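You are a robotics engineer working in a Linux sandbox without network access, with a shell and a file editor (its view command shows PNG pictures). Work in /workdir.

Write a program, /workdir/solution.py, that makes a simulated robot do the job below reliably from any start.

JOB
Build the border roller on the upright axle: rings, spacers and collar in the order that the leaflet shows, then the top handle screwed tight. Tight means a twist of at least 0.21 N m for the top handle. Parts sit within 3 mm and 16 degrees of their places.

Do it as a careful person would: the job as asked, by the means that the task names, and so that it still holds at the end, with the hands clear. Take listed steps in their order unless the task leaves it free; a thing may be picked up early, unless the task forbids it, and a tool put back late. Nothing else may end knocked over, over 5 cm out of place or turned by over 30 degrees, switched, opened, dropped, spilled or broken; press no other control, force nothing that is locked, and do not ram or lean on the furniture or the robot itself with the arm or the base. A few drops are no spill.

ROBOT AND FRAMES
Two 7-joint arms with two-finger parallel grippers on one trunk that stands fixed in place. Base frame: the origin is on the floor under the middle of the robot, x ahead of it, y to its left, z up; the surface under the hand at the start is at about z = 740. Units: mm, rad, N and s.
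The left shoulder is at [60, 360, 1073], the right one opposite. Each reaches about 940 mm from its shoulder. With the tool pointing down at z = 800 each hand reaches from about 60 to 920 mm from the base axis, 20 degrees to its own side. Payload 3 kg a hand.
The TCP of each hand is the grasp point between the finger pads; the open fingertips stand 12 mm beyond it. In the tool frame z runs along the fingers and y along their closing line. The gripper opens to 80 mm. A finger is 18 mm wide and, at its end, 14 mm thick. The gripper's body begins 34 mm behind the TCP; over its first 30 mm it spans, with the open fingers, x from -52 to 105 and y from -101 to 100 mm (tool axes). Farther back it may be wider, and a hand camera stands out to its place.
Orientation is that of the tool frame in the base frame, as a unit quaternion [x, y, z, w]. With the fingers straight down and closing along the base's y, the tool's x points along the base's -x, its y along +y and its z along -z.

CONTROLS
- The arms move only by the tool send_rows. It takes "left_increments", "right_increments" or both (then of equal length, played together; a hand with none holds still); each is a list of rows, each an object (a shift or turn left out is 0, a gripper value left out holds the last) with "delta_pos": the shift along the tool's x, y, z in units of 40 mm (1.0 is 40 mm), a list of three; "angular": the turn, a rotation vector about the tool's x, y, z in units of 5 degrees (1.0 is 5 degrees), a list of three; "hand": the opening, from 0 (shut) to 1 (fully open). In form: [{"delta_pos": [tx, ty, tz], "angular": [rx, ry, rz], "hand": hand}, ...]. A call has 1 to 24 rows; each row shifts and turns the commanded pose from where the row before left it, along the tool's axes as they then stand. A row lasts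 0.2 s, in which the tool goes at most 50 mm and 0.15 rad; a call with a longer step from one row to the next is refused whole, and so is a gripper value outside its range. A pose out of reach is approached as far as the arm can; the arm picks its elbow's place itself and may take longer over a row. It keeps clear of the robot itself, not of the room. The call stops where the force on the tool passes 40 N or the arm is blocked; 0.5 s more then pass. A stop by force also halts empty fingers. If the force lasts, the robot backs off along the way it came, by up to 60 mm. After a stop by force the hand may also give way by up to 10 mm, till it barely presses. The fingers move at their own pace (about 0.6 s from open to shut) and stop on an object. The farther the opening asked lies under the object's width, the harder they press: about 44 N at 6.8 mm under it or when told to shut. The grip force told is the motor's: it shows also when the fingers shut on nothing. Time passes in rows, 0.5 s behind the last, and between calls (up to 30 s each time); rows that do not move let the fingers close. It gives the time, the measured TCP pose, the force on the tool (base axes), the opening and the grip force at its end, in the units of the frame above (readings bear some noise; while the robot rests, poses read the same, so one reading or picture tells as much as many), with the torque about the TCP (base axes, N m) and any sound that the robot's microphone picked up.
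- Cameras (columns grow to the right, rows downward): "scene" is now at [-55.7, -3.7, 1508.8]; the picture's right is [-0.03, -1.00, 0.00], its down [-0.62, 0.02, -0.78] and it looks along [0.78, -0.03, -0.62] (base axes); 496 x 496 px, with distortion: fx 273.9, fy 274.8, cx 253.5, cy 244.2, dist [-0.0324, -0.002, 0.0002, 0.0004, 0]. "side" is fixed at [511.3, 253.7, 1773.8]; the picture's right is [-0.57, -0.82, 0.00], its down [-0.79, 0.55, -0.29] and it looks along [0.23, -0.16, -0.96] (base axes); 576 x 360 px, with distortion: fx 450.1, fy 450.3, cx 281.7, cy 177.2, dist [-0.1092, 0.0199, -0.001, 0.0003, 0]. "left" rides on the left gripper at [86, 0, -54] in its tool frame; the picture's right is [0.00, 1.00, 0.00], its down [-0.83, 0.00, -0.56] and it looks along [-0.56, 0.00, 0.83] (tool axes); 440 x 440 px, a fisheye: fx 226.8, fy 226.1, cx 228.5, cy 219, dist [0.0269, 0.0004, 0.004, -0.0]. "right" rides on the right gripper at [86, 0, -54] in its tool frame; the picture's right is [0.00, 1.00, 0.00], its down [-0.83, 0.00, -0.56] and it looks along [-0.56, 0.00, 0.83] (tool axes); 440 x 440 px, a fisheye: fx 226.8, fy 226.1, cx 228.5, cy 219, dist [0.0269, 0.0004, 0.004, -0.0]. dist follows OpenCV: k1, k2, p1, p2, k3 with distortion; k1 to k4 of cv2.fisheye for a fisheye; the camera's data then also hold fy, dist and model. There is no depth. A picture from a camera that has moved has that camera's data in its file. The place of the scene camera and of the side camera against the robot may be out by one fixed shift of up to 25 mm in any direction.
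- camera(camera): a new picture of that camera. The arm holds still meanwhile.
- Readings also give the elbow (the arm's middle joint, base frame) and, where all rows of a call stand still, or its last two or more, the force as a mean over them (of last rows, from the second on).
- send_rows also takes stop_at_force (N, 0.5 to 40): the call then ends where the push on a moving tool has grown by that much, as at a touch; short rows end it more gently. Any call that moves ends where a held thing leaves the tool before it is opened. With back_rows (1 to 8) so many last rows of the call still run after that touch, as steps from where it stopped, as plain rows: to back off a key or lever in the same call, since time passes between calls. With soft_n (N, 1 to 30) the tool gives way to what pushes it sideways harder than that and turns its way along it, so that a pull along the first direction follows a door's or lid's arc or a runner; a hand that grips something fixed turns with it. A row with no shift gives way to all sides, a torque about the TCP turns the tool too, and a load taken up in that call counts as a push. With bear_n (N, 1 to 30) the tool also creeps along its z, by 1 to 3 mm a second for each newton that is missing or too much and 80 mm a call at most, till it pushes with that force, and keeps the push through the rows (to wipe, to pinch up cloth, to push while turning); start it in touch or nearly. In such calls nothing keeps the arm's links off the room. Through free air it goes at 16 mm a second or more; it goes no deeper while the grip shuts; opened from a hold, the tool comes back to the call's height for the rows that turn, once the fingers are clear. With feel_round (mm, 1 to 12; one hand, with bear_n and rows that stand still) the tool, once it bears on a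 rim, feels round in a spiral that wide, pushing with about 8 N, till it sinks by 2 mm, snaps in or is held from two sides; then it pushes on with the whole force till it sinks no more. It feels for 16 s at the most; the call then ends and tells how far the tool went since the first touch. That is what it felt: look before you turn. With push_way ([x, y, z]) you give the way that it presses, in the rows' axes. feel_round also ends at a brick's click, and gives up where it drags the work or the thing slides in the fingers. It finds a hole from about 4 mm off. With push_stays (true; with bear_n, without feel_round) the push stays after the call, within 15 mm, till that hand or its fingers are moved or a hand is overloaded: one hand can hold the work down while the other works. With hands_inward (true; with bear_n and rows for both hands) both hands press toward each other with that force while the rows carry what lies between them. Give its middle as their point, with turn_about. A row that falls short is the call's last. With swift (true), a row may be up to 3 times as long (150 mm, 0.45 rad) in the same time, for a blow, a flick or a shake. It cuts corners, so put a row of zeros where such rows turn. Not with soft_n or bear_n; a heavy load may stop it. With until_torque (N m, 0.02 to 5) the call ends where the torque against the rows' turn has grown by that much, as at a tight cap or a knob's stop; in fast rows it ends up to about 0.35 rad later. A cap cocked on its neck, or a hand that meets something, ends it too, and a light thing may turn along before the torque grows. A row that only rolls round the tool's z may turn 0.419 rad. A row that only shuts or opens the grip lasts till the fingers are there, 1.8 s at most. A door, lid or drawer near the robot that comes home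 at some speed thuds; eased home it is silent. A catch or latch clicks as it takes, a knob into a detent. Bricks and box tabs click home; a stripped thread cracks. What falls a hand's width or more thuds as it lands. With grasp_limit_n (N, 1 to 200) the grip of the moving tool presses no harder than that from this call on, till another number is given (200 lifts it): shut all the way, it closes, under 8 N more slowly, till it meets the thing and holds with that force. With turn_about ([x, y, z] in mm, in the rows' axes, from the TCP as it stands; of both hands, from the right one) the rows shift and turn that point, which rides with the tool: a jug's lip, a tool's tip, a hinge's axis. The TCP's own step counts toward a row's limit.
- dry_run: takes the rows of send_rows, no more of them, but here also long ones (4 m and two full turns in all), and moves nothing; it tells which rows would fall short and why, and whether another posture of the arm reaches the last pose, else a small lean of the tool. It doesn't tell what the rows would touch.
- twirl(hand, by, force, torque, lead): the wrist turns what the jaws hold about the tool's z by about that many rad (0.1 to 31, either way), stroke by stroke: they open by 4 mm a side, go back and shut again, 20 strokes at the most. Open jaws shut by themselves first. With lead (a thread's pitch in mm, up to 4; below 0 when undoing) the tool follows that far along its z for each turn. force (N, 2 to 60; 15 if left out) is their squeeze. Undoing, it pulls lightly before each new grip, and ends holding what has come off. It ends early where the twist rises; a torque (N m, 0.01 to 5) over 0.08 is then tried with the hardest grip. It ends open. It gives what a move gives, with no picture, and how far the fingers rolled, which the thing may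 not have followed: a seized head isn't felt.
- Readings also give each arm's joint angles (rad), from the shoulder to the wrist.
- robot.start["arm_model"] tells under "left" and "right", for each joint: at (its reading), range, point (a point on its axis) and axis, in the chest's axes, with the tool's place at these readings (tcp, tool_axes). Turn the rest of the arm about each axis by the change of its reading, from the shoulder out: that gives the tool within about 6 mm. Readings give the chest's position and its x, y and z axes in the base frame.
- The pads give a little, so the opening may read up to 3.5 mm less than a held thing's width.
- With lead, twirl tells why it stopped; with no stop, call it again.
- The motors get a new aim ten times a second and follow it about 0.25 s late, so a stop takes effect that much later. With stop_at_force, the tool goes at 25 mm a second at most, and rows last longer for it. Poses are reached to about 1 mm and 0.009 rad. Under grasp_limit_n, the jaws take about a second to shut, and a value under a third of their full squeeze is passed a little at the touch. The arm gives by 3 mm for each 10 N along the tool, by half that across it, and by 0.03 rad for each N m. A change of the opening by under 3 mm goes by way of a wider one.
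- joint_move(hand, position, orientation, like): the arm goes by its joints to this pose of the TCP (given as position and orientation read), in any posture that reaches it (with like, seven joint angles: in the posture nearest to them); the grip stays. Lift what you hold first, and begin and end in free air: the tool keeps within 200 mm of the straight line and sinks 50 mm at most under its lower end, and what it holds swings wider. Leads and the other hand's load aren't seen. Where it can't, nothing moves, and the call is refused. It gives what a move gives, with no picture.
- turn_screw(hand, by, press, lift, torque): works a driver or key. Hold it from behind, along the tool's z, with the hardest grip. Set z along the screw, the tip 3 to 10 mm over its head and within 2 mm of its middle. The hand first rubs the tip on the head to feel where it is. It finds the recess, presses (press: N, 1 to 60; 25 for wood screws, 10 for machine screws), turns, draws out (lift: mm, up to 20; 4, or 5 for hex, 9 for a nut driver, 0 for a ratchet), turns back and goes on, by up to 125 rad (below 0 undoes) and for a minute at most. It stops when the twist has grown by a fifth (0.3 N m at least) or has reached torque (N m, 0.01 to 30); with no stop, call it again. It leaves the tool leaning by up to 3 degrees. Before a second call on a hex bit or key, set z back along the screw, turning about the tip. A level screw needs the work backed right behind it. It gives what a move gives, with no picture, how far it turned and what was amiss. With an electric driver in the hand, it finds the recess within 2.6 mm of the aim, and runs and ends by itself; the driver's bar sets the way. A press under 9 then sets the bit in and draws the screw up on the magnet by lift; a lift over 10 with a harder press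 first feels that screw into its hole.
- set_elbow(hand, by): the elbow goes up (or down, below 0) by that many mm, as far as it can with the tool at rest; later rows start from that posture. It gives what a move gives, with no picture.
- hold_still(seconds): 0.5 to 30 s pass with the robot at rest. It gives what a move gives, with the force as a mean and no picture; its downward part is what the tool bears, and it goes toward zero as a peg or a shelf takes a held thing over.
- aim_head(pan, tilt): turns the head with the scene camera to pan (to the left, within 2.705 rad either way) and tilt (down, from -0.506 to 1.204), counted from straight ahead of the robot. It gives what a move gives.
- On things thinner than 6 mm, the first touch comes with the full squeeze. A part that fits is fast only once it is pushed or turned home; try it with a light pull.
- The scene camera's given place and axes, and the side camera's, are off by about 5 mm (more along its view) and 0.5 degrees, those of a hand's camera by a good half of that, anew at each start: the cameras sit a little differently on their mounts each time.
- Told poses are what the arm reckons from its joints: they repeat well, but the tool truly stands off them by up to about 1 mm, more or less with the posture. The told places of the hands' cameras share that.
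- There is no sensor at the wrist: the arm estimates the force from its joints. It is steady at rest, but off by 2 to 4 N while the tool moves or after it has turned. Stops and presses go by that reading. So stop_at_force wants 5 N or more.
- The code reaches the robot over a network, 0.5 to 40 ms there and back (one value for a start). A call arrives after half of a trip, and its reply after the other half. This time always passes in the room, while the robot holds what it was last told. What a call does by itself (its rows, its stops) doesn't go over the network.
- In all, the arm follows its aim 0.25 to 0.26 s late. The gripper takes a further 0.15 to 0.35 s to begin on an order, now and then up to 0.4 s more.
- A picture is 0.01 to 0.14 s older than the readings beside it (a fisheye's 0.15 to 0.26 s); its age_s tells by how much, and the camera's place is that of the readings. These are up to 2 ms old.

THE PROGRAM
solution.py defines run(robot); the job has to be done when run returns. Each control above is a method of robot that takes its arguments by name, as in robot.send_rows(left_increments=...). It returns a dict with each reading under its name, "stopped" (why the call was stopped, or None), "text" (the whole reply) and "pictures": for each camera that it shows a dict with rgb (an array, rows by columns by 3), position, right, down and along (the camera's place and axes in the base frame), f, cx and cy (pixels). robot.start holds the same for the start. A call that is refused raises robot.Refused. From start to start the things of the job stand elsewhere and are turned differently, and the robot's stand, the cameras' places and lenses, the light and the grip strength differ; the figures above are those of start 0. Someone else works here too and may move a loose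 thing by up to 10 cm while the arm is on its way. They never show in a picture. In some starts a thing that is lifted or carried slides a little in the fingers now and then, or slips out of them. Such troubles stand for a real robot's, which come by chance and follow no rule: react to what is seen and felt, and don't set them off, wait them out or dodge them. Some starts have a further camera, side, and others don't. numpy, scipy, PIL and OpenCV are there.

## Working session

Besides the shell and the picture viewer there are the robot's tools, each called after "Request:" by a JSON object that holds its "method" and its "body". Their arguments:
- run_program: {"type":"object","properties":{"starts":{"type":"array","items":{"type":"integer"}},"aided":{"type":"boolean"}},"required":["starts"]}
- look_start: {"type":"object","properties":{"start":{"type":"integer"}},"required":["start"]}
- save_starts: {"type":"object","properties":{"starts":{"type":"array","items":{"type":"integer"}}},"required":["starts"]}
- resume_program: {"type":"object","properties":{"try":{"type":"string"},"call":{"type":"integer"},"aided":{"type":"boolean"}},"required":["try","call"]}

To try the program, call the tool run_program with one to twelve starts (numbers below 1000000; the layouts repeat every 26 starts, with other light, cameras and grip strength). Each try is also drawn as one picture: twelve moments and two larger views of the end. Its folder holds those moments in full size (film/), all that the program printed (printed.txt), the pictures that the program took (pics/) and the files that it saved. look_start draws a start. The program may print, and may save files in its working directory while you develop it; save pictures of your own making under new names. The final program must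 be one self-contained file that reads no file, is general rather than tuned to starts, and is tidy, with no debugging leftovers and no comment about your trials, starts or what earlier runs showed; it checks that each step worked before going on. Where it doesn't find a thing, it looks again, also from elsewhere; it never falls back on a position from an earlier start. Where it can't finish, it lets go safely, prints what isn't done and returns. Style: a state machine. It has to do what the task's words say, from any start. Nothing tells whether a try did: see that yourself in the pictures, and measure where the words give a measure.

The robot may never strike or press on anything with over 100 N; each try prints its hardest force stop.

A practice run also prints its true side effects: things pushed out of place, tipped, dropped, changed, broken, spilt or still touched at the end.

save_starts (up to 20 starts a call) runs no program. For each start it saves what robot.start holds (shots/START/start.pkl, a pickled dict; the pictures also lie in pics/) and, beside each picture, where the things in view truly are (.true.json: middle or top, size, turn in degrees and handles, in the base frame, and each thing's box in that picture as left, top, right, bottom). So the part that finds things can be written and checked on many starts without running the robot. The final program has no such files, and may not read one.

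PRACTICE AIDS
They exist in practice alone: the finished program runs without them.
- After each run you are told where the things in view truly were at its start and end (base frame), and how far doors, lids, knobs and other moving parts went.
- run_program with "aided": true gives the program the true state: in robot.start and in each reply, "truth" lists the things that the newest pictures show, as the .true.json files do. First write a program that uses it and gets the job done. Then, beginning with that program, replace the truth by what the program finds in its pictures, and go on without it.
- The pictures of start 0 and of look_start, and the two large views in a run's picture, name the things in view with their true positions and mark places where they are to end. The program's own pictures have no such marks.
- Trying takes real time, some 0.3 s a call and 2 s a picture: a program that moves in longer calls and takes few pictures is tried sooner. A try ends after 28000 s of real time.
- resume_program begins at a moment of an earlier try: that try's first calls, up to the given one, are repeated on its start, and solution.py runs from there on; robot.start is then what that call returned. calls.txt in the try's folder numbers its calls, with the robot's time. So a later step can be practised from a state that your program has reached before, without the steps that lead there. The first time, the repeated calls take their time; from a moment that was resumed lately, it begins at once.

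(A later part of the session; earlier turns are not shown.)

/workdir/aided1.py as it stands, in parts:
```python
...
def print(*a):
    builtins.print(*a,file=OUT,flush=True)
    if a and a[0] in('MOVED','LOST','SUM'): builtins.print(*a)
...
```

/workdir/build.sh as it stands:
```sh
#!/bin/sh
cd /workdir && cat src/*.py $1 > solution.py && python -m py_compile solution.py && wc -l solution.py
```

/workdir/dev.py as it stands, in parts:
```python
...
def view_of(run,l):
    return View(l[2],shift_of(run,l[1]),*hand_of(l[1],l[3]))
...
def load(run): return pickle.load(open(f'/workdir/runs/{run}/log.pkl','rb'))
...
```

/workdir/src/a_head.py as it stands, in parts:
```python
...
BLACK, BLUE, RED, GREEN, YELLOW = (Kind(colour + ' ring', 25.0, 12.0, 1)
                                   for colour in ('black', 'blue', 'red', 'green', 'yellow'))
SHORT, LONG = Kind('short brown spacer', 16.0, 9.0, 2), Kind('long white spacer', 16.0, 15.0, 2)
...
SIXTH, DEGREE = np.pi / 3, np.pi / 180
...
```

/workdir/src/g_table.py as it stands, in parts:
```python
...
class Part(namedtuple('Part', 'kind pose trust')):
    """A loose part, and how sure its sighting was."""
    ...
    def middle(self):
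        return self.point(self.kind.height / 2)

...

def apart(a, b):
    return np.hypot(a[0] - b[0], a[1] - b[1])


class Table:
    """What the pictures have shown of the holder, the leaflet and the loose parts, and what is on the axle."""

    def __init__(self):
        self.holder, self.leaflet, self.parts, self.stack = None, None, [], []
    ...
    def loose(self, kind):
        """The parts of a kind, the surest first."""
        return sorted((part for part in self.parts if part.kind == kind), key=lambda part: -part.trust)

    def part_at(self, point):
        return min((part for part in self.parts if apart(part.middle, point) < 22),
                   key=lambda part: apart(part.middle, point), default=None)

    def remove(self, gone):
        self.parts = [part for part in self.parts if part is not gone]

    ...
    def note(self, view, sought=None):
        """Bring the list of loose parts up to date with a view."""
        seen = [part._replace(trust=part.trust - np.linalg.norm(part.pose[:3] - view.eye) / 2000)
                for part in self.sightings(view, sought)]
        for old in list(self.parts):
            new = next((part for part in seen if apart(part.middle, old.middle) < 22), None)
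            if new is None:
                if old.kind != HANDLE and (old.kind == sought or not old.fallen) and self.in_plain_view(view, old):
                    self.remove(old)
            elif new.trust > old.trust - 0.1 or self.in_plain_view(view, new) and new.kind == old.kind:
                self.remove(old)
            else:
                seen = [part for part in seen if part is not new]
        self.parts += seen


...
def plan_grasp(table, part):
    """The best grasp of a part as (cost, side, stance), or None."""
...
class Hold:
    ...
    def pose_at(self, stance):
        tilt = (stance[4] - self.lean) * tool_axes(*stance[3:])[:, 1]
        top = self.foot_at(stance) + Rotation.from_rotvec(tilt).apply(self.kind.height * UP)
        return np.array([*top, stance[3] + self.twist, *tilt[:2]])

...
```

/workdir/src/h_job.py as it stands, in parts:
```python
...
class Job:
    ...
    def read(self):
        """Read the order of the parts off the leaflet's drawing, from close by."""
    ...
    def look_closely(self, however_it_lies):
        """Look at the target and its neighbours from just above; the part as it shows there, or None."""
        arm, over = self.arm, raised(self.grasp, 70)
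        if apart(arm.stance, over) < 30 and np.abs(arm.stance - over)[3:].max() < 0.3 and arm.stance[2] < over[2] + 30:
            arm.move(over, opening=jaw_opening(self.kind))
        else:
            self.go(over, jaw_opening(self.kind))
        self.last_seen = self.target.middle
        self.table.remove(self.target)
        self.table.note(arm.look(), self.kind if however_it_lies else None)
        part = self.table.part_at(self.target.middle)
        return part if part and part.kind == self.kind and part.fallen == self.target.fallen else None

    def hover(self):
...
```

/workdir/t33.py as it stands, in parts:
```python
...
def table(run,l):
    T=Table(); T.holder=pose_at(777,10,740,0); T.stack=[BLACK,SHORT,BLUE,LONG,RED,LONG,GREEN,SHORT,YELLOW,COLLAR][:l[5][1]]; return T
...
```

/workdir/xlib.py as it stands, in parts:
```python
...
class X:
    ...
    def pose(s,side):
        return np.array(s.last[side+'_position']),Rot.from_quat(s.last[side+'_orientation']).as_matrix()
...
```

Request:
{"method": "run_program", "body": {"starts": [4,10,20,23,9,21], "aided": true}}

```text
start 4: the program ran to its end; ended at 909 s after 623 calls; force stops 0; side effects: none; picture: runs/021_start4/film.png
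truly, at the start (base frame, mm): line pattern ring middle [845.0, 242.0, 746.0], turned -125.0 degrees; short spacer middle [748.0, -117.0, 744.0], turned -100.0 degrees; wave pattern ring middle [626.0, -81.0, 746.0], turned -37.0 degrees; long spacer middle [736.0, 246.0, 747.0], turned -26.0 degrees; dot pattern ring middle [911.0, -119.0, 746.0], turned 15.0 degrees; long spacer middle [803.0, -138.0, 747.0], turned -27.0 degrees; diamond pattern ring middle [746.0, 133.0, 746.0], turned 15.0 degrees; short spacer middle [887.0, 101.0, 744.0], turned 64.0 degrees; bar pattern ring middle [662.0, 141.0, 746.0], turned 64.0 degrees; brass collar middle [635.0, -344.0, 744.0], turned 90.0 degrees; top handle middle [745.0, -375.0, 773.0], turned 93.0 degrees; roller axle middle [777.0, 10.0, 845.0], turned -90.0 degrees
truly, at the end (base frame, mm): line pattern ring middle [777.0, 10.0, 822.0], turned 147.0 degrees; short spacer middle [777.0, 10.0, 907.0], turned -94.0 degrees; wave pattern ring middle [777.0, 11.0, 843.0], turned 27.0 degrees; long spacer middle [777.0, 10.0, 883.0], turned -93.0 degrees; dot pattern ring middle [777.0, 10.0, 870.0], turned 27.0 degrees; long spacer middle [777.0, 10.0, 856.0], turned -33.0 degrees; diamond pattern ring middle [777.0, 10.0, 897.0], turned 26.0 degrees; short spacer middle [777.0, 10.0, 832.0], turned 27.0 degrees; bar pattern ring middle [777.0, 10.0, 918.0], turned 26.0 degrees; brass collar middle [777.0, 10.0, 928.0], turned -155.0 degrees; top handle middle [777.0, 10.0, 966.0], turned -147.0 degrees; short bar middle [747.0, -597.0, 756.0], turned 0.0 degrees; long bar middle [747.0, -649.0, 756.0], turned 0.0 degrees; bar rest middle [747.0, -675.0, 746.0], turned -90.0 degrees; short bar middle [747.0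, -701.0, 756.0], turned 0.0 degrees; roller axle middle [777.0, 10.0, 845.0], turned -93.0 degrees
Done: the roller is built and its handle is tight.
ODD drop HEARD(thud)x5 0:carry>recover 1:carry>recover 2:carry>recover 3:carry>recover 4:carry>recover 5:carry>recover 5:drag>recover 6:carry>recover 7:carry>recover 8:carry>recover 9:carry>recover 10:carry>recover 10:choose>searchx3

start 10: the program ran to its end; ended at 1003 s after 668 calls; force stops 0; side effects: none; picture: runs/021_start10/film.png
truly, at the start (base frame, mm): line pattern ring middle [838.0, 279.0, 746.0], turned -91.0 degrees; short spacer middle [639.0, -197.0, 744.0], turned -74.0 degrees; wave pattern ring middle [689.0, -99.0, 746.0], turned -48.0 degrees; long spacer middle [771.0, 280.0, 747.0], turned -46.0 degrees; dot pattern ring middle [865.0, -225.0, 746.0], turned -43.0 degrees; long spacer middle [819.0, -151.0, 747.0], turned 24.0 degrees; diamond pattern ring middle [634.0, 42.0, 746.0], turned -3.0 degrees; short spacer middle [811.0, 171.0, 744.0], turned -2.0 degrees; bar pattern ring middle [668.0, 200.0, 746.0], turned 71.0 degrees; brass collar middle [653.0, -267.0, 744.0], turned 41.0 degrees; top handle middle [681.0, -339.0, 773.0], turned 81.0 degrees; roller axle middle [777.0, 10.0, 845.0], turned -90.0 degrees
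truly, at the end (base frame, mm): line pattern ring middle [777.0, 11.0, 822.0], turned -152.0 degrees; short spacer middle [777.0, 10.0, 907.0], turned 28.0 degrees; wave pattern ring middle [777.0, 10.0, 843.0], turned -32.0 degrees; long spacer middle [777.0, 10.0, 883.0], turned -92.0 degrees; dot pattern ring middle [777.0, 10.0, 870.0], turned 29.0 degrees; long spacer middle [777.0, 10.0, 856.0], turned 148.0 degrees; diamond pattern ring middle [777.0, 10.0, 897.0], turned 28.0 degrees; short spacer middle [777.0, 11.0, 832.0], turned 28.0 degrees; bar pattern ring middle [777.0, 10.0, 918.0], turned -34.0 degrees; brass collar middle [777.0, 10.0, 928.0], turned 147.0 degrees; top handle middle [777.0, 10.0, 966.0], turned 148.0 degrees; short bar middle [747.0, -597.0, 756.0], turned 0.0 degrees; long bar middle [747.0, -649.0, 756.0], turned 0.0 degrees; bar rest middle [747.0, -675.0, 746.0], turned -90.0 degrees; short bar middle [747.0, -701.0, 756.0], turned 0.0 degrees; border roller leaflet middle [1051.0, 151.0, 873.0], turned -76.0 degrees
Done: the roller is built and its handle is tight.
ODD drop HEARD(thud)x5 0:carry>recover 1:carry>recoverx2 2:carry>recover 3:carry>recoverx2 3:pick>set_down 4:carry>recover 5:carry>recover 6:carry>recover 7:carry>recover 8:carry>recover 9:carry>recover 10:carry>recover 10:hover>choosex2 10:choose>search

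start 20: the program ran to its end; ended at 1325 s after 890 calls; force stops 0; side effects: rr diamond on the floor; picture: runs/021_start20/film.png
truly, at the start (base frame, mm): line pattern ring middle [826.0, 268.0, 746.0], turned -88.0 degrees; short spacer middle [608.0, -164.0, 744.0], turned -102.0 degrees; wave pattern ring middle [677.0, -114.0, 746.0], turned -58.0 degrees; long spacer middle [660.0, 296.0, 747.0], turned -14.0 degrees; dot pattern ring middle [804.0, -276.0, 746.0], turned -52.0 degrees; long spacer middle [765.0, -188.0, 747.0], turned 1.0 degrees; diamond pattern ring middle [695.0, 104.0, 746.0], turned 27.0 degrees; short spacer middle [819.0, 105.0, 744.0], turned 54.0 degrees; bar pattern ring middle [607.0, 207.0, 746.0], turned 43.0 degrees; brass collar middle [647.0, -245.0, 744.0], turned 91.0 degrees; top handle middle [899.0, -273.0, 773.0], turned 105.0 degrees; roller axle middle [777.0, 10.0, 845.0], turned -90.0 degrees
truly, at the end (base frame, mm): line pattern ring middle [777.0, 10.0, 822.0], turned -149.0 degrees; short spacer middle [776.0, 10.0, 868.0], turned 31.0 degrees; wave pattern ring middle [777.0, 10.0, 843.0], turned -90.0 degrees; long spacer middle [777.0, 10.0, 856.0], turned 151.0 degrees; dot pattern ring middle [780.0, -182.0, 759.0], turned -50.0 degrees; long spacer middle [763.0, -190.0, 747.0], turned 0.0 degrees; diamond pattern ring middle [-296.0, 783.0, 25.0], turned 117.0 degrees; short spacer middle [777.0, 10.0, 832.0], turned -150.0 degrees; bar pattern ring middle [777.0, 11.0, 878.0], turned -150.0 degrees; brass collar middle [777.0, 11.0, 889.0], turned -90.0 degrees; top handle middle [701.0, -100.0, 773.0], turned -7.0 degrees; roller axle middle [777.0, 10.0, 845.0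], turned -90.0 degrees; border roller leaflet middle [1059.0, 133.0, 873.0], turned -73.0 degrees
ODD drop HEARD(thud)x3 0:carry>recover 0:drag>recover 1:carry>recover 2:carry>recover 2:pick>set_down 3:carry>recover 4:carry>recoverx3 4:choose>searchx147 FAIL(no red ring was found where a hand can take it) 4:hover>choosex4 FAIL(no long white spacer was found where a hand can take it) HEARD(thud, thud, thud) FAIL(no green ring was found where a hand can take it) 5:carry>recover 6:carry>recover 7:aim>set_down

start 23: the program ran to its end; ended at 937 s after 638 calls; force stops 0; side effects: none; picture: runs/021_start23/film.png
truly, at the start (base frame, mm): line pattern ring middle [820.0, 237.0, 746.0], turned -105.0 degrees; short spacer middle [841.0, -207.0, 744.0], turned -74.0 degrees; wave pattern ring middle [692.0, -66.0, 746.0], turned -27.0 degrees; long spacer middle [695.0, 380.0, 747.0], turned -55.0 degrees; dot pattern ring middle [747.0, -151.0, 746.0], turned -37.0 degrees; long spacer middle [841.0, -102.0, 747.0], turned 26.0 degrees; diamond pattern ring middle [656.0, 123.0, 746.0], turned -8.0 degrees; short spacer middle [829.0, 161.0, 744.0], turned 14.0 degrees; bar pattern ring middle [731.0, 249.0, 746.0], turned 33.0 degrees; brass collar middle [589.0, -333.0, 744.0], turned 63.0 degrees; top handle middle [904.0, -266.0, 773.0], turned 53.0 degrees; roller axle middle [777.0, 10.0, 845.0], turned -90.0 degrees
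truly, at the end (base frame, mm): line pattern ring middle [777.0, 10.0, 822.0], turned -153.0 degrees; short spacer middle [777.0, 11.0, 832.0], turned -93.0 degrees; wave pattern ring middle [777.0, 11.0, 843.0], turned -92.0 degrees; long spacer middle [777.0, 10.0, 883.0], turned -153.0 degrees; dot pattern ring middle [777.0, 11.0, 870.0], turned -92.0 degrees; long spacer middle [777.0, 10.0, 856.0], turned 87.0 degrees; diamond pattern ring middle [777.0, 11.0, 897.0], turned 87.0 degrees; short spacer middle [777.0, 10.0, 907.0], turned -35.0 degrees; bar pattern ring middle [777.0, 10.0, 918.0], turned -33.0 degrees; brass collar middle [777.0, 10.0, 928.0], turned -154.0 degrees; top handle middle [777.0, 10.0, 966.0], turned 81.0 degrees; short bar middle [747.0, -597.0, 756.0], turned 0.0 degrees; long bar middle [747.0, -649.0, 756.0], turned 0.0 degrees; bar rest middle [747.0, -675.0, 746.0], turned -90.0 degrees; short bar middle [747.0, -701.0, 756.0], turned 0.0 degrees; border roller leaflet middle [996.0, 172.0, 873.0], turned -99.0 degrees
Done: the roller is built and its handle is tight.
ODD drop HEARD(thud)x9 0:carry>recover 0:hover>choosex4 0:drag>choose 1:carry>recover 2:carry>recover 3:carry>recover 4:carry>recover 5:carry>recover 6:carry>recover 7:carry>recover 8:carry>recover 9:carry>recover 10:carry>recover 10:hover>choose 10:pick>set_down

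start 9: the program ran to its end; ended at 922 s after 589 calls; force stops 0; side effects: none; picture: runs/021_start9/film.png
truly, at the start (base frame, mm): line pattern ring middle [808.0, 261.0, 746.0], turned -103.0 degrees; short spacer middle [599.0, -133.0, 744.0], turned -100.0 degrees; wave pattern ring middle [704.0, -153.0, 746.0], turned -79.0 degrees; long spacer middle [851.0, 335.0, 747.0], turned -20.0 degrees; dot pattern ring middle [798.0, -248.0, 746.0], turned -60.0 degrees; long spacer middle [778.0, -108.0, 747.0], turned 19.0 degrees; diamond pattern ring middle [614.0, 136.0, 746.0], turned 8.0 degrees; short spacer middle [815.0, 115.0, 744.0], turned 42.0 degrees; bar pattern ring middle [681.0, 255.0, 746.0], turned 48.0 degrees; brass collar middle [642.0, -346.0, 744.0], turned 66.0 degrees; top handle middle [745.0, -351.0, 773.0], turned 107.0 degrees; roller axle middle [777.0, 10.0, 845.0], turned -90.0 degrees
truly, at the end (base frame, mm): line pattern ring middle [777.0, 11.0, 822.0], turned -153.0 degrees; short spacer middle [777.0, 10.0, 907.0], turned -33.0 degrees; wave pattern ring middle [777.0, 10.0, 843.0], turned -33.0 degrees; long spacer middle [777.0, 10.0, 883.0], turned -93.0 degrees; dot pattern ring middle [777.0, 10.0, 870.0], turned 147.0 degrees; long spacer middle [777.0, 10.0, 856.0], turned 27.0 degrees; diamond pattern ring middle [777.0, 10.0, 897.0], turned -93.0 degrees; short spacer middle [777.0, 11.0, 832.0], turned 87.0 degrees; bar pattern ring middle [777.0, 10.0, 918.0], turned -34.0 degrees; brass collar middle [777.0, 10.0, 928.0], turned 146.0 degrees; top handle middle [777.0, 10.0, 966.0], turned 152.0 degrees; short bar middle [747.0, -597.0, 756.0], turned 0.0 degrees; long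 bar middle [747.0, -649.0, 756.0], turned 0.0 degrees; border roller leaflet middle [1041.0, 241.0, 873.0], turned -77.0 degrees; bar rest middle [747.0, -675.0, 746.0], turned -90.0 degrees; short bar middle [747.0, -701.0, 756.0], turned 0.0 degrees
Done: the roller is built and its handle is tight.
ODD edge PUT(yel) PUT(red) PUT(top) 4:pick>set_down 10:hover>choose 10:pick>set_down 10:choose>searchx2 10:screw>unscrew 10:unscrew>aim

start 21: the program ran to its end; ended at 1009 s after 637 calls; force stops 0; side effects: none; picture: runs/021_start21/film.png
truly, at the start (base frame, mm): line pattern ring middle [801.0, 232.0, 746.0], turned -93.0 degrees; short spacer middle [813.0, -158.0, 744.0], turned -73.0 degrees; wave pattern ring middle [644.0, -103.0, 746.0], turned -28.0 degrees; long spacer middle [860.0, 352.0, 747.0], turned -64.0 degrees; dot pattern ring middle [809.0, -240.0, 746.0], turned 6.0 degrees; long spacer middle [752.0, -147.0, 747.0], turned -1.0 degrees; diamond pattern ring middle [647.0, 68.0, 746.0], turned 26.0 degrees; short spacer middle [720.0, 93.0, 744.0], turned 46.0 degrees; bar pattern ring middle [614.0, 246.0, 746.0], turned 69.0 degrees; brass collar middle [608.0, -316.0, 744.0], turned 94.0 degrees; top handle middle [820.0, -384.0, 773.0], turned 101.0 degrees; roller axle middle [777.0, 10.0, 845.0], turned -90.0 degrees
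truly, at the end (base frame, mm): line pattern ring middle [777.0, 10.0, 822.0], turned -152.0 degrees; short spacer middle [777.0, 11.0, 832.0], turned -34.0 degrees; wave pattern ring middle [777.0, 10.0, 843.0], turned 28.0 degrees; long spacer middle [777.0, 10.0, 883.0], turned -93.0 degrees; dot pattern ring middle [777.0, 10.0, 870.0], turned 147.0 degrees; long spacer middle [777.0, 10.0, 856.0], turned 87.0 degrees; diamond pattern ring middle [777.0, 10.0, 897.0], turned 88.0 degrees; short spacer middle [777.0, 10.0, 907.0], turned 25.0 degrees; bar pattern ring middle [777.0, 10.0, 918.0], turned -34.0 degrees; brass collar middle [777.0, 10.0, 928.0], turned 146.0 degrees; top handle middle [777.0, 10.0, 966.0], turned -138.0 degrees; short bar middle [747.0, -597.0, 756.0], turned 0.0 degrees; long bar middle [747.0, -649.0, 756.0], turned 0.0 degrees; bar rest middle [747.0, -675.0, 746.0], turned -90.0 degrees; short bar middle [747.0, -701.0, 756.0], turned 0.0 degrees; border roller leaflet middle [1085.0, 232.0, 873.0], turned -77.0 degrees
Done: the roller is built and its handle is tight.
ODD edge PUT(gre) PUT(red) PUT(top) 4:pick>set_down 10:pick>set_downx3 10:hover>choose 10:choose>searchx2 10:carry>recover 10:screw>unscrew 10:unscrew>aim
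```

```bash
cd /workdir; cat show.py mont.py; grep -n "DROP red" -A40 runs/021_start20/out.txt | cut -c1-260 | grep -E "picture|==|parts|DROP" | head -50
```

```text
import pickle,sys
from mont import *
run=sys.argv[1]; L=pickle.load(open(f'runs/{run}/log.pkl','rb'))
idx=[int(a) for a in sys.argv[3:]] or range(len(L))
ims=[]
for i in idx:
    im=L[i][2]['rgb'][...,::-1].copy(); cv2.putText(im,f'{i} {L[i][0]}',(5,20),0,.6,(0,255,255),2); ims.append(im)
mont(ims,int(sys.argv[2]),'v/a.png')
import cv2,numpy as np,sys
def mont(ims,cols,name):
    h=max(i.shape[0] for i in ims);w=max(i.shape[1] for i in ims)
    rows=(len(ims)+cols-1)//cols
    o=np.zeros((rows*h,cols*w,3),np.uint8)
    for k,i in enumerate(ims):
        if i.ndim==2:i=np.dstack([i]*3)
        o[k//cols*h:k//cols*h+i.shape[0],k%cols*w:k%cols*w+i.shape[1]]=i
    cv2.imwrite(name,o)
302:DROP red ring [ 774.7 -162.6  852. ]
303-== recover 4 red ring
306-#234 picture 51 right [('dot patte', [780.0, -180.0, 759.0], -50.0, 34)]
307-    parts [('lon', 765, -189, 0.7), ('bra', 647, -246, 0.64), ('yel', 606, 207, 0.47), ('gre', 693, 104, 0.47), ('lon', 901, 290, 0.2, 'tilt50'), ('top', 899, -274, 0.57), ('sho', 609, -164, 0.35)]
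308-== choose 4 red ring
309-== search 4 red ring
311-#237 picture 52 right []
312-    parts [('lon', 765, -189, 0.7), ('lon', 901, 290, 0.2, 'tilt50'), ('top', 899, -274, 0.57), ('yel', 610, 206, 0.45), ('bra', 648, -245, 0.47), ('gre', 697, 104, 0.36), ('sho', 609, -164, 0.28)]
313-== choose 4 red ring
314-== search 4 red ring
316-#240 picture 53 right []
317-    parts [('lon', 765, -189, 0.7), ('lon', 901, 290, 0.2, 'tilt50'), ('top', 899, -274, 0.57), ('bra', 648, -245, 0.47), ('gre', 697, 104, 0.36), ('sho', 609, -164, 0.28), ('yel', 610, 206, 0.44)]
318-== choose 4 red ring
319-== search 4 red ring
321-#243 picture 54 right [('short spa', [608.0, -164.0, 744.0], -102.0, 0)]
322-    parts [('lon', 765, -189, 0.7), ('lon', 901, 290, 0.2, 'tilt50'), ('top', 899, -274, 0.57), ('bra', 648, -246, 0.59), ('yel', 609, 205, 0.46), ('gre', 696, 104, 0.39), ('sho', 611, -164, 0.33)]
323-== choose 4 red ring
324-== search 4 red ring
326-#246 picture 55 right [('top handl', [899.0, -273.0, 773.0], 105.0, 0)]
327-    parts [('lon', 765, -189, 0.7), ('lon', 901, 290, 0.2, 'tilt50'), ('top', 899, -274, 0.57), ('bra', 648, -246, 0.59), ('yel', 609, 205, 0.46), ('sho', 611, -164, 0.33), ('gre', 697, 102, 0.3)]
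328-== choose 4 red ring
329-== search 4 red ring
331-#249 picture 56 right []
332-    parts [('lon', 765, -189, 0.7), ('lon', 901, 290, 0.2, 'tilt50'), ('top', 899, -274, 0.57), ('yel', 609, 205, 0.46), ('sho', 611, -164, 0.33), ('gre', 697, 102, 0.37), ('bra', 648, -245, 0.43)]
333-== choose 4 red ring
334-== search 4 red ring
336-#252 picture 57 right []
337-    parts [('lon', 765, -189, 0.7), ('lon', 901, 290, 0.2, 'tilt50'), ('top', 899, -274, 0.57), ('yel', 609, 205, 0.46), ('sho', 611, -164, 0.33), ('gre', 697, 102, 0.37), ('bra', 648, -245, 0.43)]
338-== choose 4 red ring
339-== search 4 red ring
341-#255 picture 58 right []
342-    parts [('lon', 765, -189, 0.7), ('lon', 901, 290, 0.2, 'tilt50'), ('top', 899, -274, 0.57), ('yel', 609, 205, 0.46), ('sho', 611, -164, 0.33), ('gre', 697, 102, 0.37), ('bra', 648, -245, 0.39)]
```

```bash
cd /workdir && python show.py 021_start20 3 51 52 53 54 55 56; grep -n "== hover 4" -A8 runs/021_start20/out.txt | cut -c1-260 | grep -E "picture|parts" | head -12
```

```text
288-#220 picture 48 right [('dot patte', [804.0, -276.0, 746.0], -52.0, 0)]
289-    parts [('sho', 609, -166, 0.44), ('lon', 765, -189, 0.7), ('bra', 647, -246, 0.64), ('yel', 606, 207, 0.47), ('gre', 693, 104, 0.47), ('lon', 901, 290, 0.2, 'tilt50'), ('top', 899, -274, 0.57), ('red', 804, -276, 0.61)]
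293-#224 picture 49 right [('dot patte', [804.0, -276.0, 746.0], -52.0, 0)]
561-#387 picture 100 right [('dot patte', [780.0, -180.0, 759.0], -50.0, 34)]
562-    parts [('lon', 901, 290, 0.2, 'tilt50'), ('sho', 606, -164, 0.33), ('bra', 645, -244, 0.29), ('gre', 693, 104, 0.45), ('yel', 606, 208, 0.4), ('top', 899, -274, 0.59), ('red', 781, -176, 0.33)]
567-#391 picture 101 left []
568-    parts [('sho', 606, -164, 0.33), ('bra', 645, -244, 0.29), ('gre', 693, 104, 0.45), ('yel', 606, 208, 0.4), ('top', 899, -274, 0.59), ('red', 781, -176, 0.33)]
572-#394 picture 102 left []
573-    parts [('sho', 606, -164, 0.33), ('bra', 645, -244, 0.29), ('gre', 693, 104, 0.45), ('yel', 606, 208, 0.4), ('top', 899, -274, 0.59), ('red', 781, -176, 0.33)]
598-#410 picture 107 right [('short spa', [608.0, -164.0, 744.0], -102.0, 0)]
599-    parts [('top', 899, -274, 0.59), ('yel', 608, 209, 0.47), ('gre', 695, 106, 0.48), ('red', 782, -188, 0.16), ('bra', 647, -245, 0.7), ('sho', 609, -164, 0.43)]
604-#414 picture 108 left []
```

View /workdir/v/a.png

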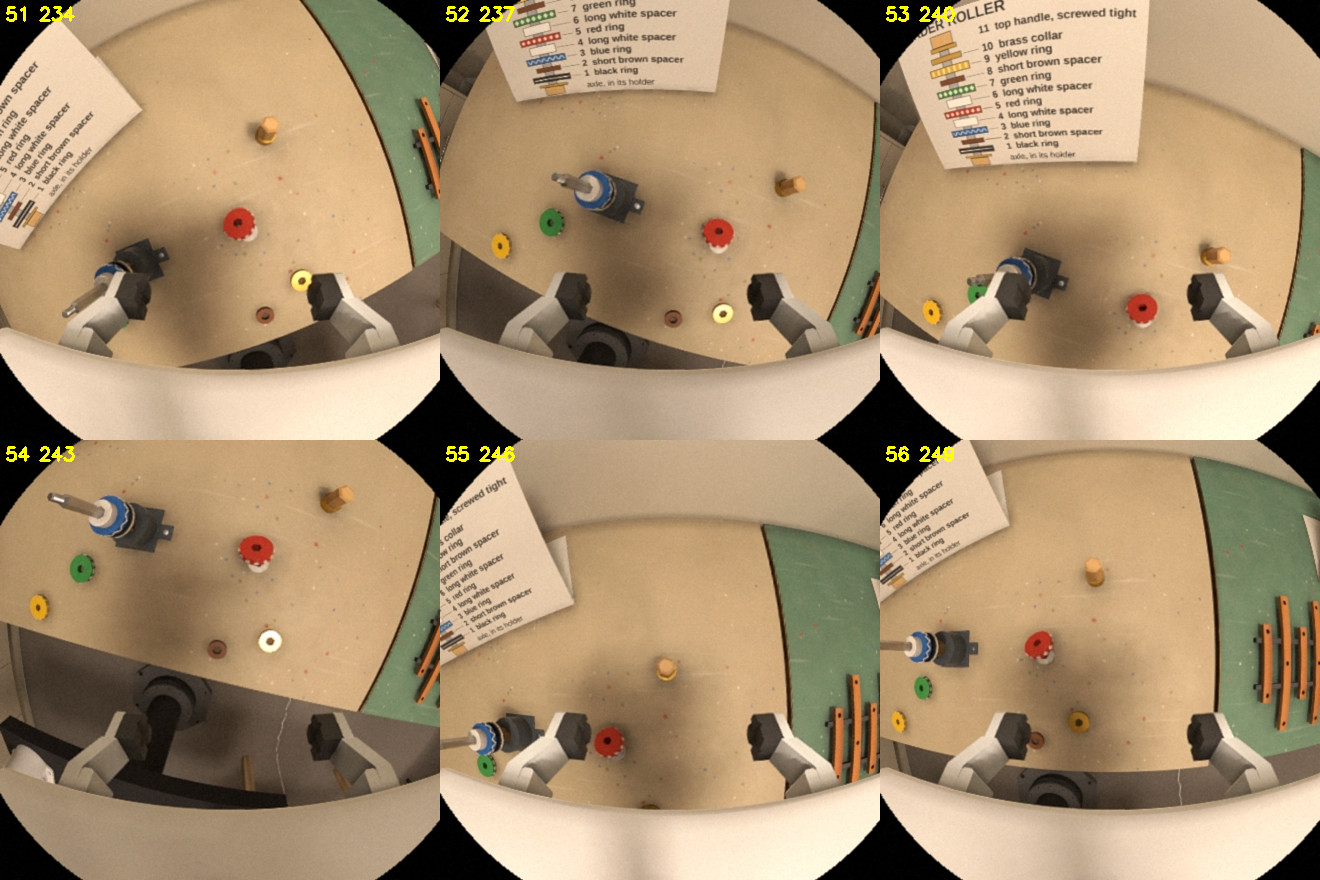

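```bash
cd /workdir && python - <<'EOF'
p='src/g_table.py'; s=open(p).read()
s=s.replace("""    def part_at(self, point):
        return min((part for part in self.parts if apart(part.middle, point) < 22),
                   key=lambda part: apart(part.middle, point), default=None)

""","")
s=s.replace("""def apart(a, b):
    return np.hypot(a[0] - b[0], a[1] - b[1])
""","""def apart(a, b):
    return np.hypot(a[0] - b[0], a[1] - b[1])


def part_at(parts, point):
    return min((part for part in parts if apart(part.middle, point) < 22),
               key=lambda part: apart(part.middle, point), default=None)
""")
s=s.replace("""            new = next((part for part in seen if apart(part.middle, old.middle) < 22), None)
""","""            new = part_at(seen, old.middle)
""")
s=s.replace("""                self.remove(old)
            else:
                seen = [part for part in seen if part is not new]
""","""                self.remove(old)
            elif new.kind == old.kind or new.kind != sought:
                seen = [part for part in seen if part is not new]
""")
open(p,'w').write(s)
p='src/h_job.py'; s=open(p).read()
s=s.replace("""        part = self.table.part_at(self.target.middle)
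        return part if part and part.kind == self.kind and part.fallen == self.target.fallen else None
""","""        part = part_at(self.table.loose(self.kind), self.target.middle)
        return part if part and part.fallen == self.target.fallen else None
""")
open(p,'w').write(s)
EOF
cat > t34.py <<'EOF'
from dev import *
run='021_start20'
for i in (51,52,53,54,55,56,57,100):
    l=load(run)[i]; v=view_of(run,l); T=Table(); T.holder=pose_at(777,10,740,0); T.stack=[BLACK,SHORT,BLUE,LONG]
    T.parts=[Part(LONG,pose_at(765,-189,755),.7)]; T.note(v,RED)
    for p in T.loose(RED):
        g=plan_grasp(T,p)
        print(i,p.middle.round(1),'tilt %.0f way %.0f trust %.2f'%(np.hypot(*p.pose[4:])/DEGREE,p.way/DEGREE,p.trust),g and (round(g[0],1),g[1],(g[2][3:]/DEGREE).round()),len(T.loose(LONG)))
EOF
python t34.py; awk '/== choose 10/{f=1} f' runs/021_start21/out.txt | grep -E "picture|==|parts|seen" | cut -c1-170 | head -70
```

```text
51 [ 782.5 -179.4  746. ] tilt 0 way -0 trust 0.37 (np.float64(0.4), 'right', array([20., 30.])) 1
52 [ 782.8 -183.2  746.6] tilt 0 way -0 trust 0.43 (np.float64(0.3), 'right', array([14., 30.])) 1
53 [ 780.9 -182.1  746. ] tilt 0 way -0 trust 0.43 (np.float64(0.4), 'right', array([14., 30.])) 1
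54 [ 782.  -179.4  759.5] tilt 36 way 5 trust 0.31 (np.float64(0.5), 'right', array([ 5., 20.])) 1
55 [ 781.4 -180.3  759.3] tilt 35 way 32 trust 0.34 (np.float64(0.7), 'right', array([32., 20.])) 1
56 [ 782.6 -180.6  758. ] tilt 31 way 45 trust 0.26 (np.float64(1.9), 'right', array([45., 15.])) 1
100 [ 780.7 -180.4  758.9] tilt 34 way 30 trust 0.49 (np.float64(0.6), 'right', array([30., 20.])) 1
== choose 10 top handle
== hover 10 top handle
#308 picture 66 right [('top handl', [695.0, -333.0, 754.0], 0.0, 91)]
    parts [('top', 694, -334, 0.58, 'tilt90')]
== pick 10 top handle
#312 picture 67 right [('top handl', [695.0, -333.0, 754.0], 0.0, 91)]
    seen part [ 694.3 -334.6  756. ] [90.1 89.9  3.3] 0.43
== set_down 10 top handle
== recover 10 top handle
#319 picture 68 right []
    parts [('top', 719, -428, 0.29, 'tilt90')]
== choose 10 top handle
== hover 10 top handle
#323 picture 69 right [('top handl', [718.0, -432.0, 754.0], 9.0, 93)]
    parts []
== choose 10 top handle
== search 10 top handle
#328 picture 70 right [('top handl', [718.0, -432.0, 754.0], 9.0, 93)]
    parts [('top', 720, -433, 0.19, 'tilt90')]
== choose 10 top handle
== hover 10 top handle
#331 picture 71 right [('top handl', [718.0, -432.0, 754.0], 9.0, 93)]
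    parts [('top', 718, -435, 0.61, 'tilt90')]
== pick 10 top handle
#335 picture 72 right [('top handl', [718.0, -432.0, 754.0], 9.0, 93)]
    seen part [ 717.7 -433.6  756. ] [98.8 89.  13.4] 0.41
== set_down 10 top handle
== recover 10 top handle
#345 picture 73 right [('top handl', [699.0, -382.0, 773.0], -25.0, 0)]
    parts [('top', 698, -380, 0.25)]
== choose 10 top handle
== hover 10 top handle
#348 picture 74 right [('top handl', [699.0, -382.0, 773.0], -25.0, 0)]
    parts [('top', 700, -382, 0.53)]
== pick 10 top handle
#352 picture 75 right [('top handl', [699.0, -382.0, 773.0], -25.0, 0)]
    seen part [ 699.2 -381.6  773. ] [35.6  0.   0. ] 0.56
#355 picture 76 right [('top handl', [699.0, -382.0, 773.0], -25.0, 0)]
    seen part [ 699.1 -381.3  773. ] [36.  0.  0.] 0.55
== carry 10 top handle
== recover 10 top handle
#361 picture 77 right []
    parts [('top', 650, -268, 0.38, 'tilt90')]
== choose 10 top handle
== hover 10 top handle
#365 picture 78 right [('top handl', [650.0, -269.0, 754.0], -151.0, 93)]
    parts [('top', 650, -267, 0.65, 'tilt89')]
== pick 10 top handle
#369 picture 79 right [('top handl', [650.0, -269.0, 754.0], -151.0, 93)]
    seen part [ 650.8 -268.2  756. ] [-65.1 -79.  -43.1] 0.50
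== set_down 10 top handle
== recover 10 top handle
#380 picture 80 right [('top handl', [658.0, -260.0, 773.0], 32.0, 0)]
    parts []
== choose 10 top handle
== search 10 top handle
#383 picture 81 right []
    parts [('top', 659, -260, 0.23)]
== choose 10 top handle
== hover 10 top handle
#386 picture 82 right [('top handl', [658.0, -260.0, 773.0], 32.0, 0)]
    parts [('top', 659, -260, 0.63)]
== pick 10 top handle
#390 picture 83 right [('top handl', [658.0, -260.0, 773.0], 32.0, 0)]
    seen part [ 658.4 -260.1  773. ] [31.7  0.   0. ] 0.60
#393 picture 84 right [('top handl', [658.0, -260.0, 773.0], 32.0, 0)]
    seen part [ 658.2 -260.3  773. ] [31.7  0.   0. ] 0.58
== carry 10 top handle
== aim 10 top handle
#398 picture 85 right [('top handl', [736.0, -34.0, 993.0], 137.0, 0)]
```

```bash
cd /workdir; python mock.py 3 slip move | tail -2; ./build.sh devtail.py
```

```text
ODD 0:pick>back_off 0:carry>recover
3 11 parts; time 535 calls 442 worst 16 ('inspect', array([748.,   1., 963.])) infeasible rows 0 drop 62
1607 solution.py
```

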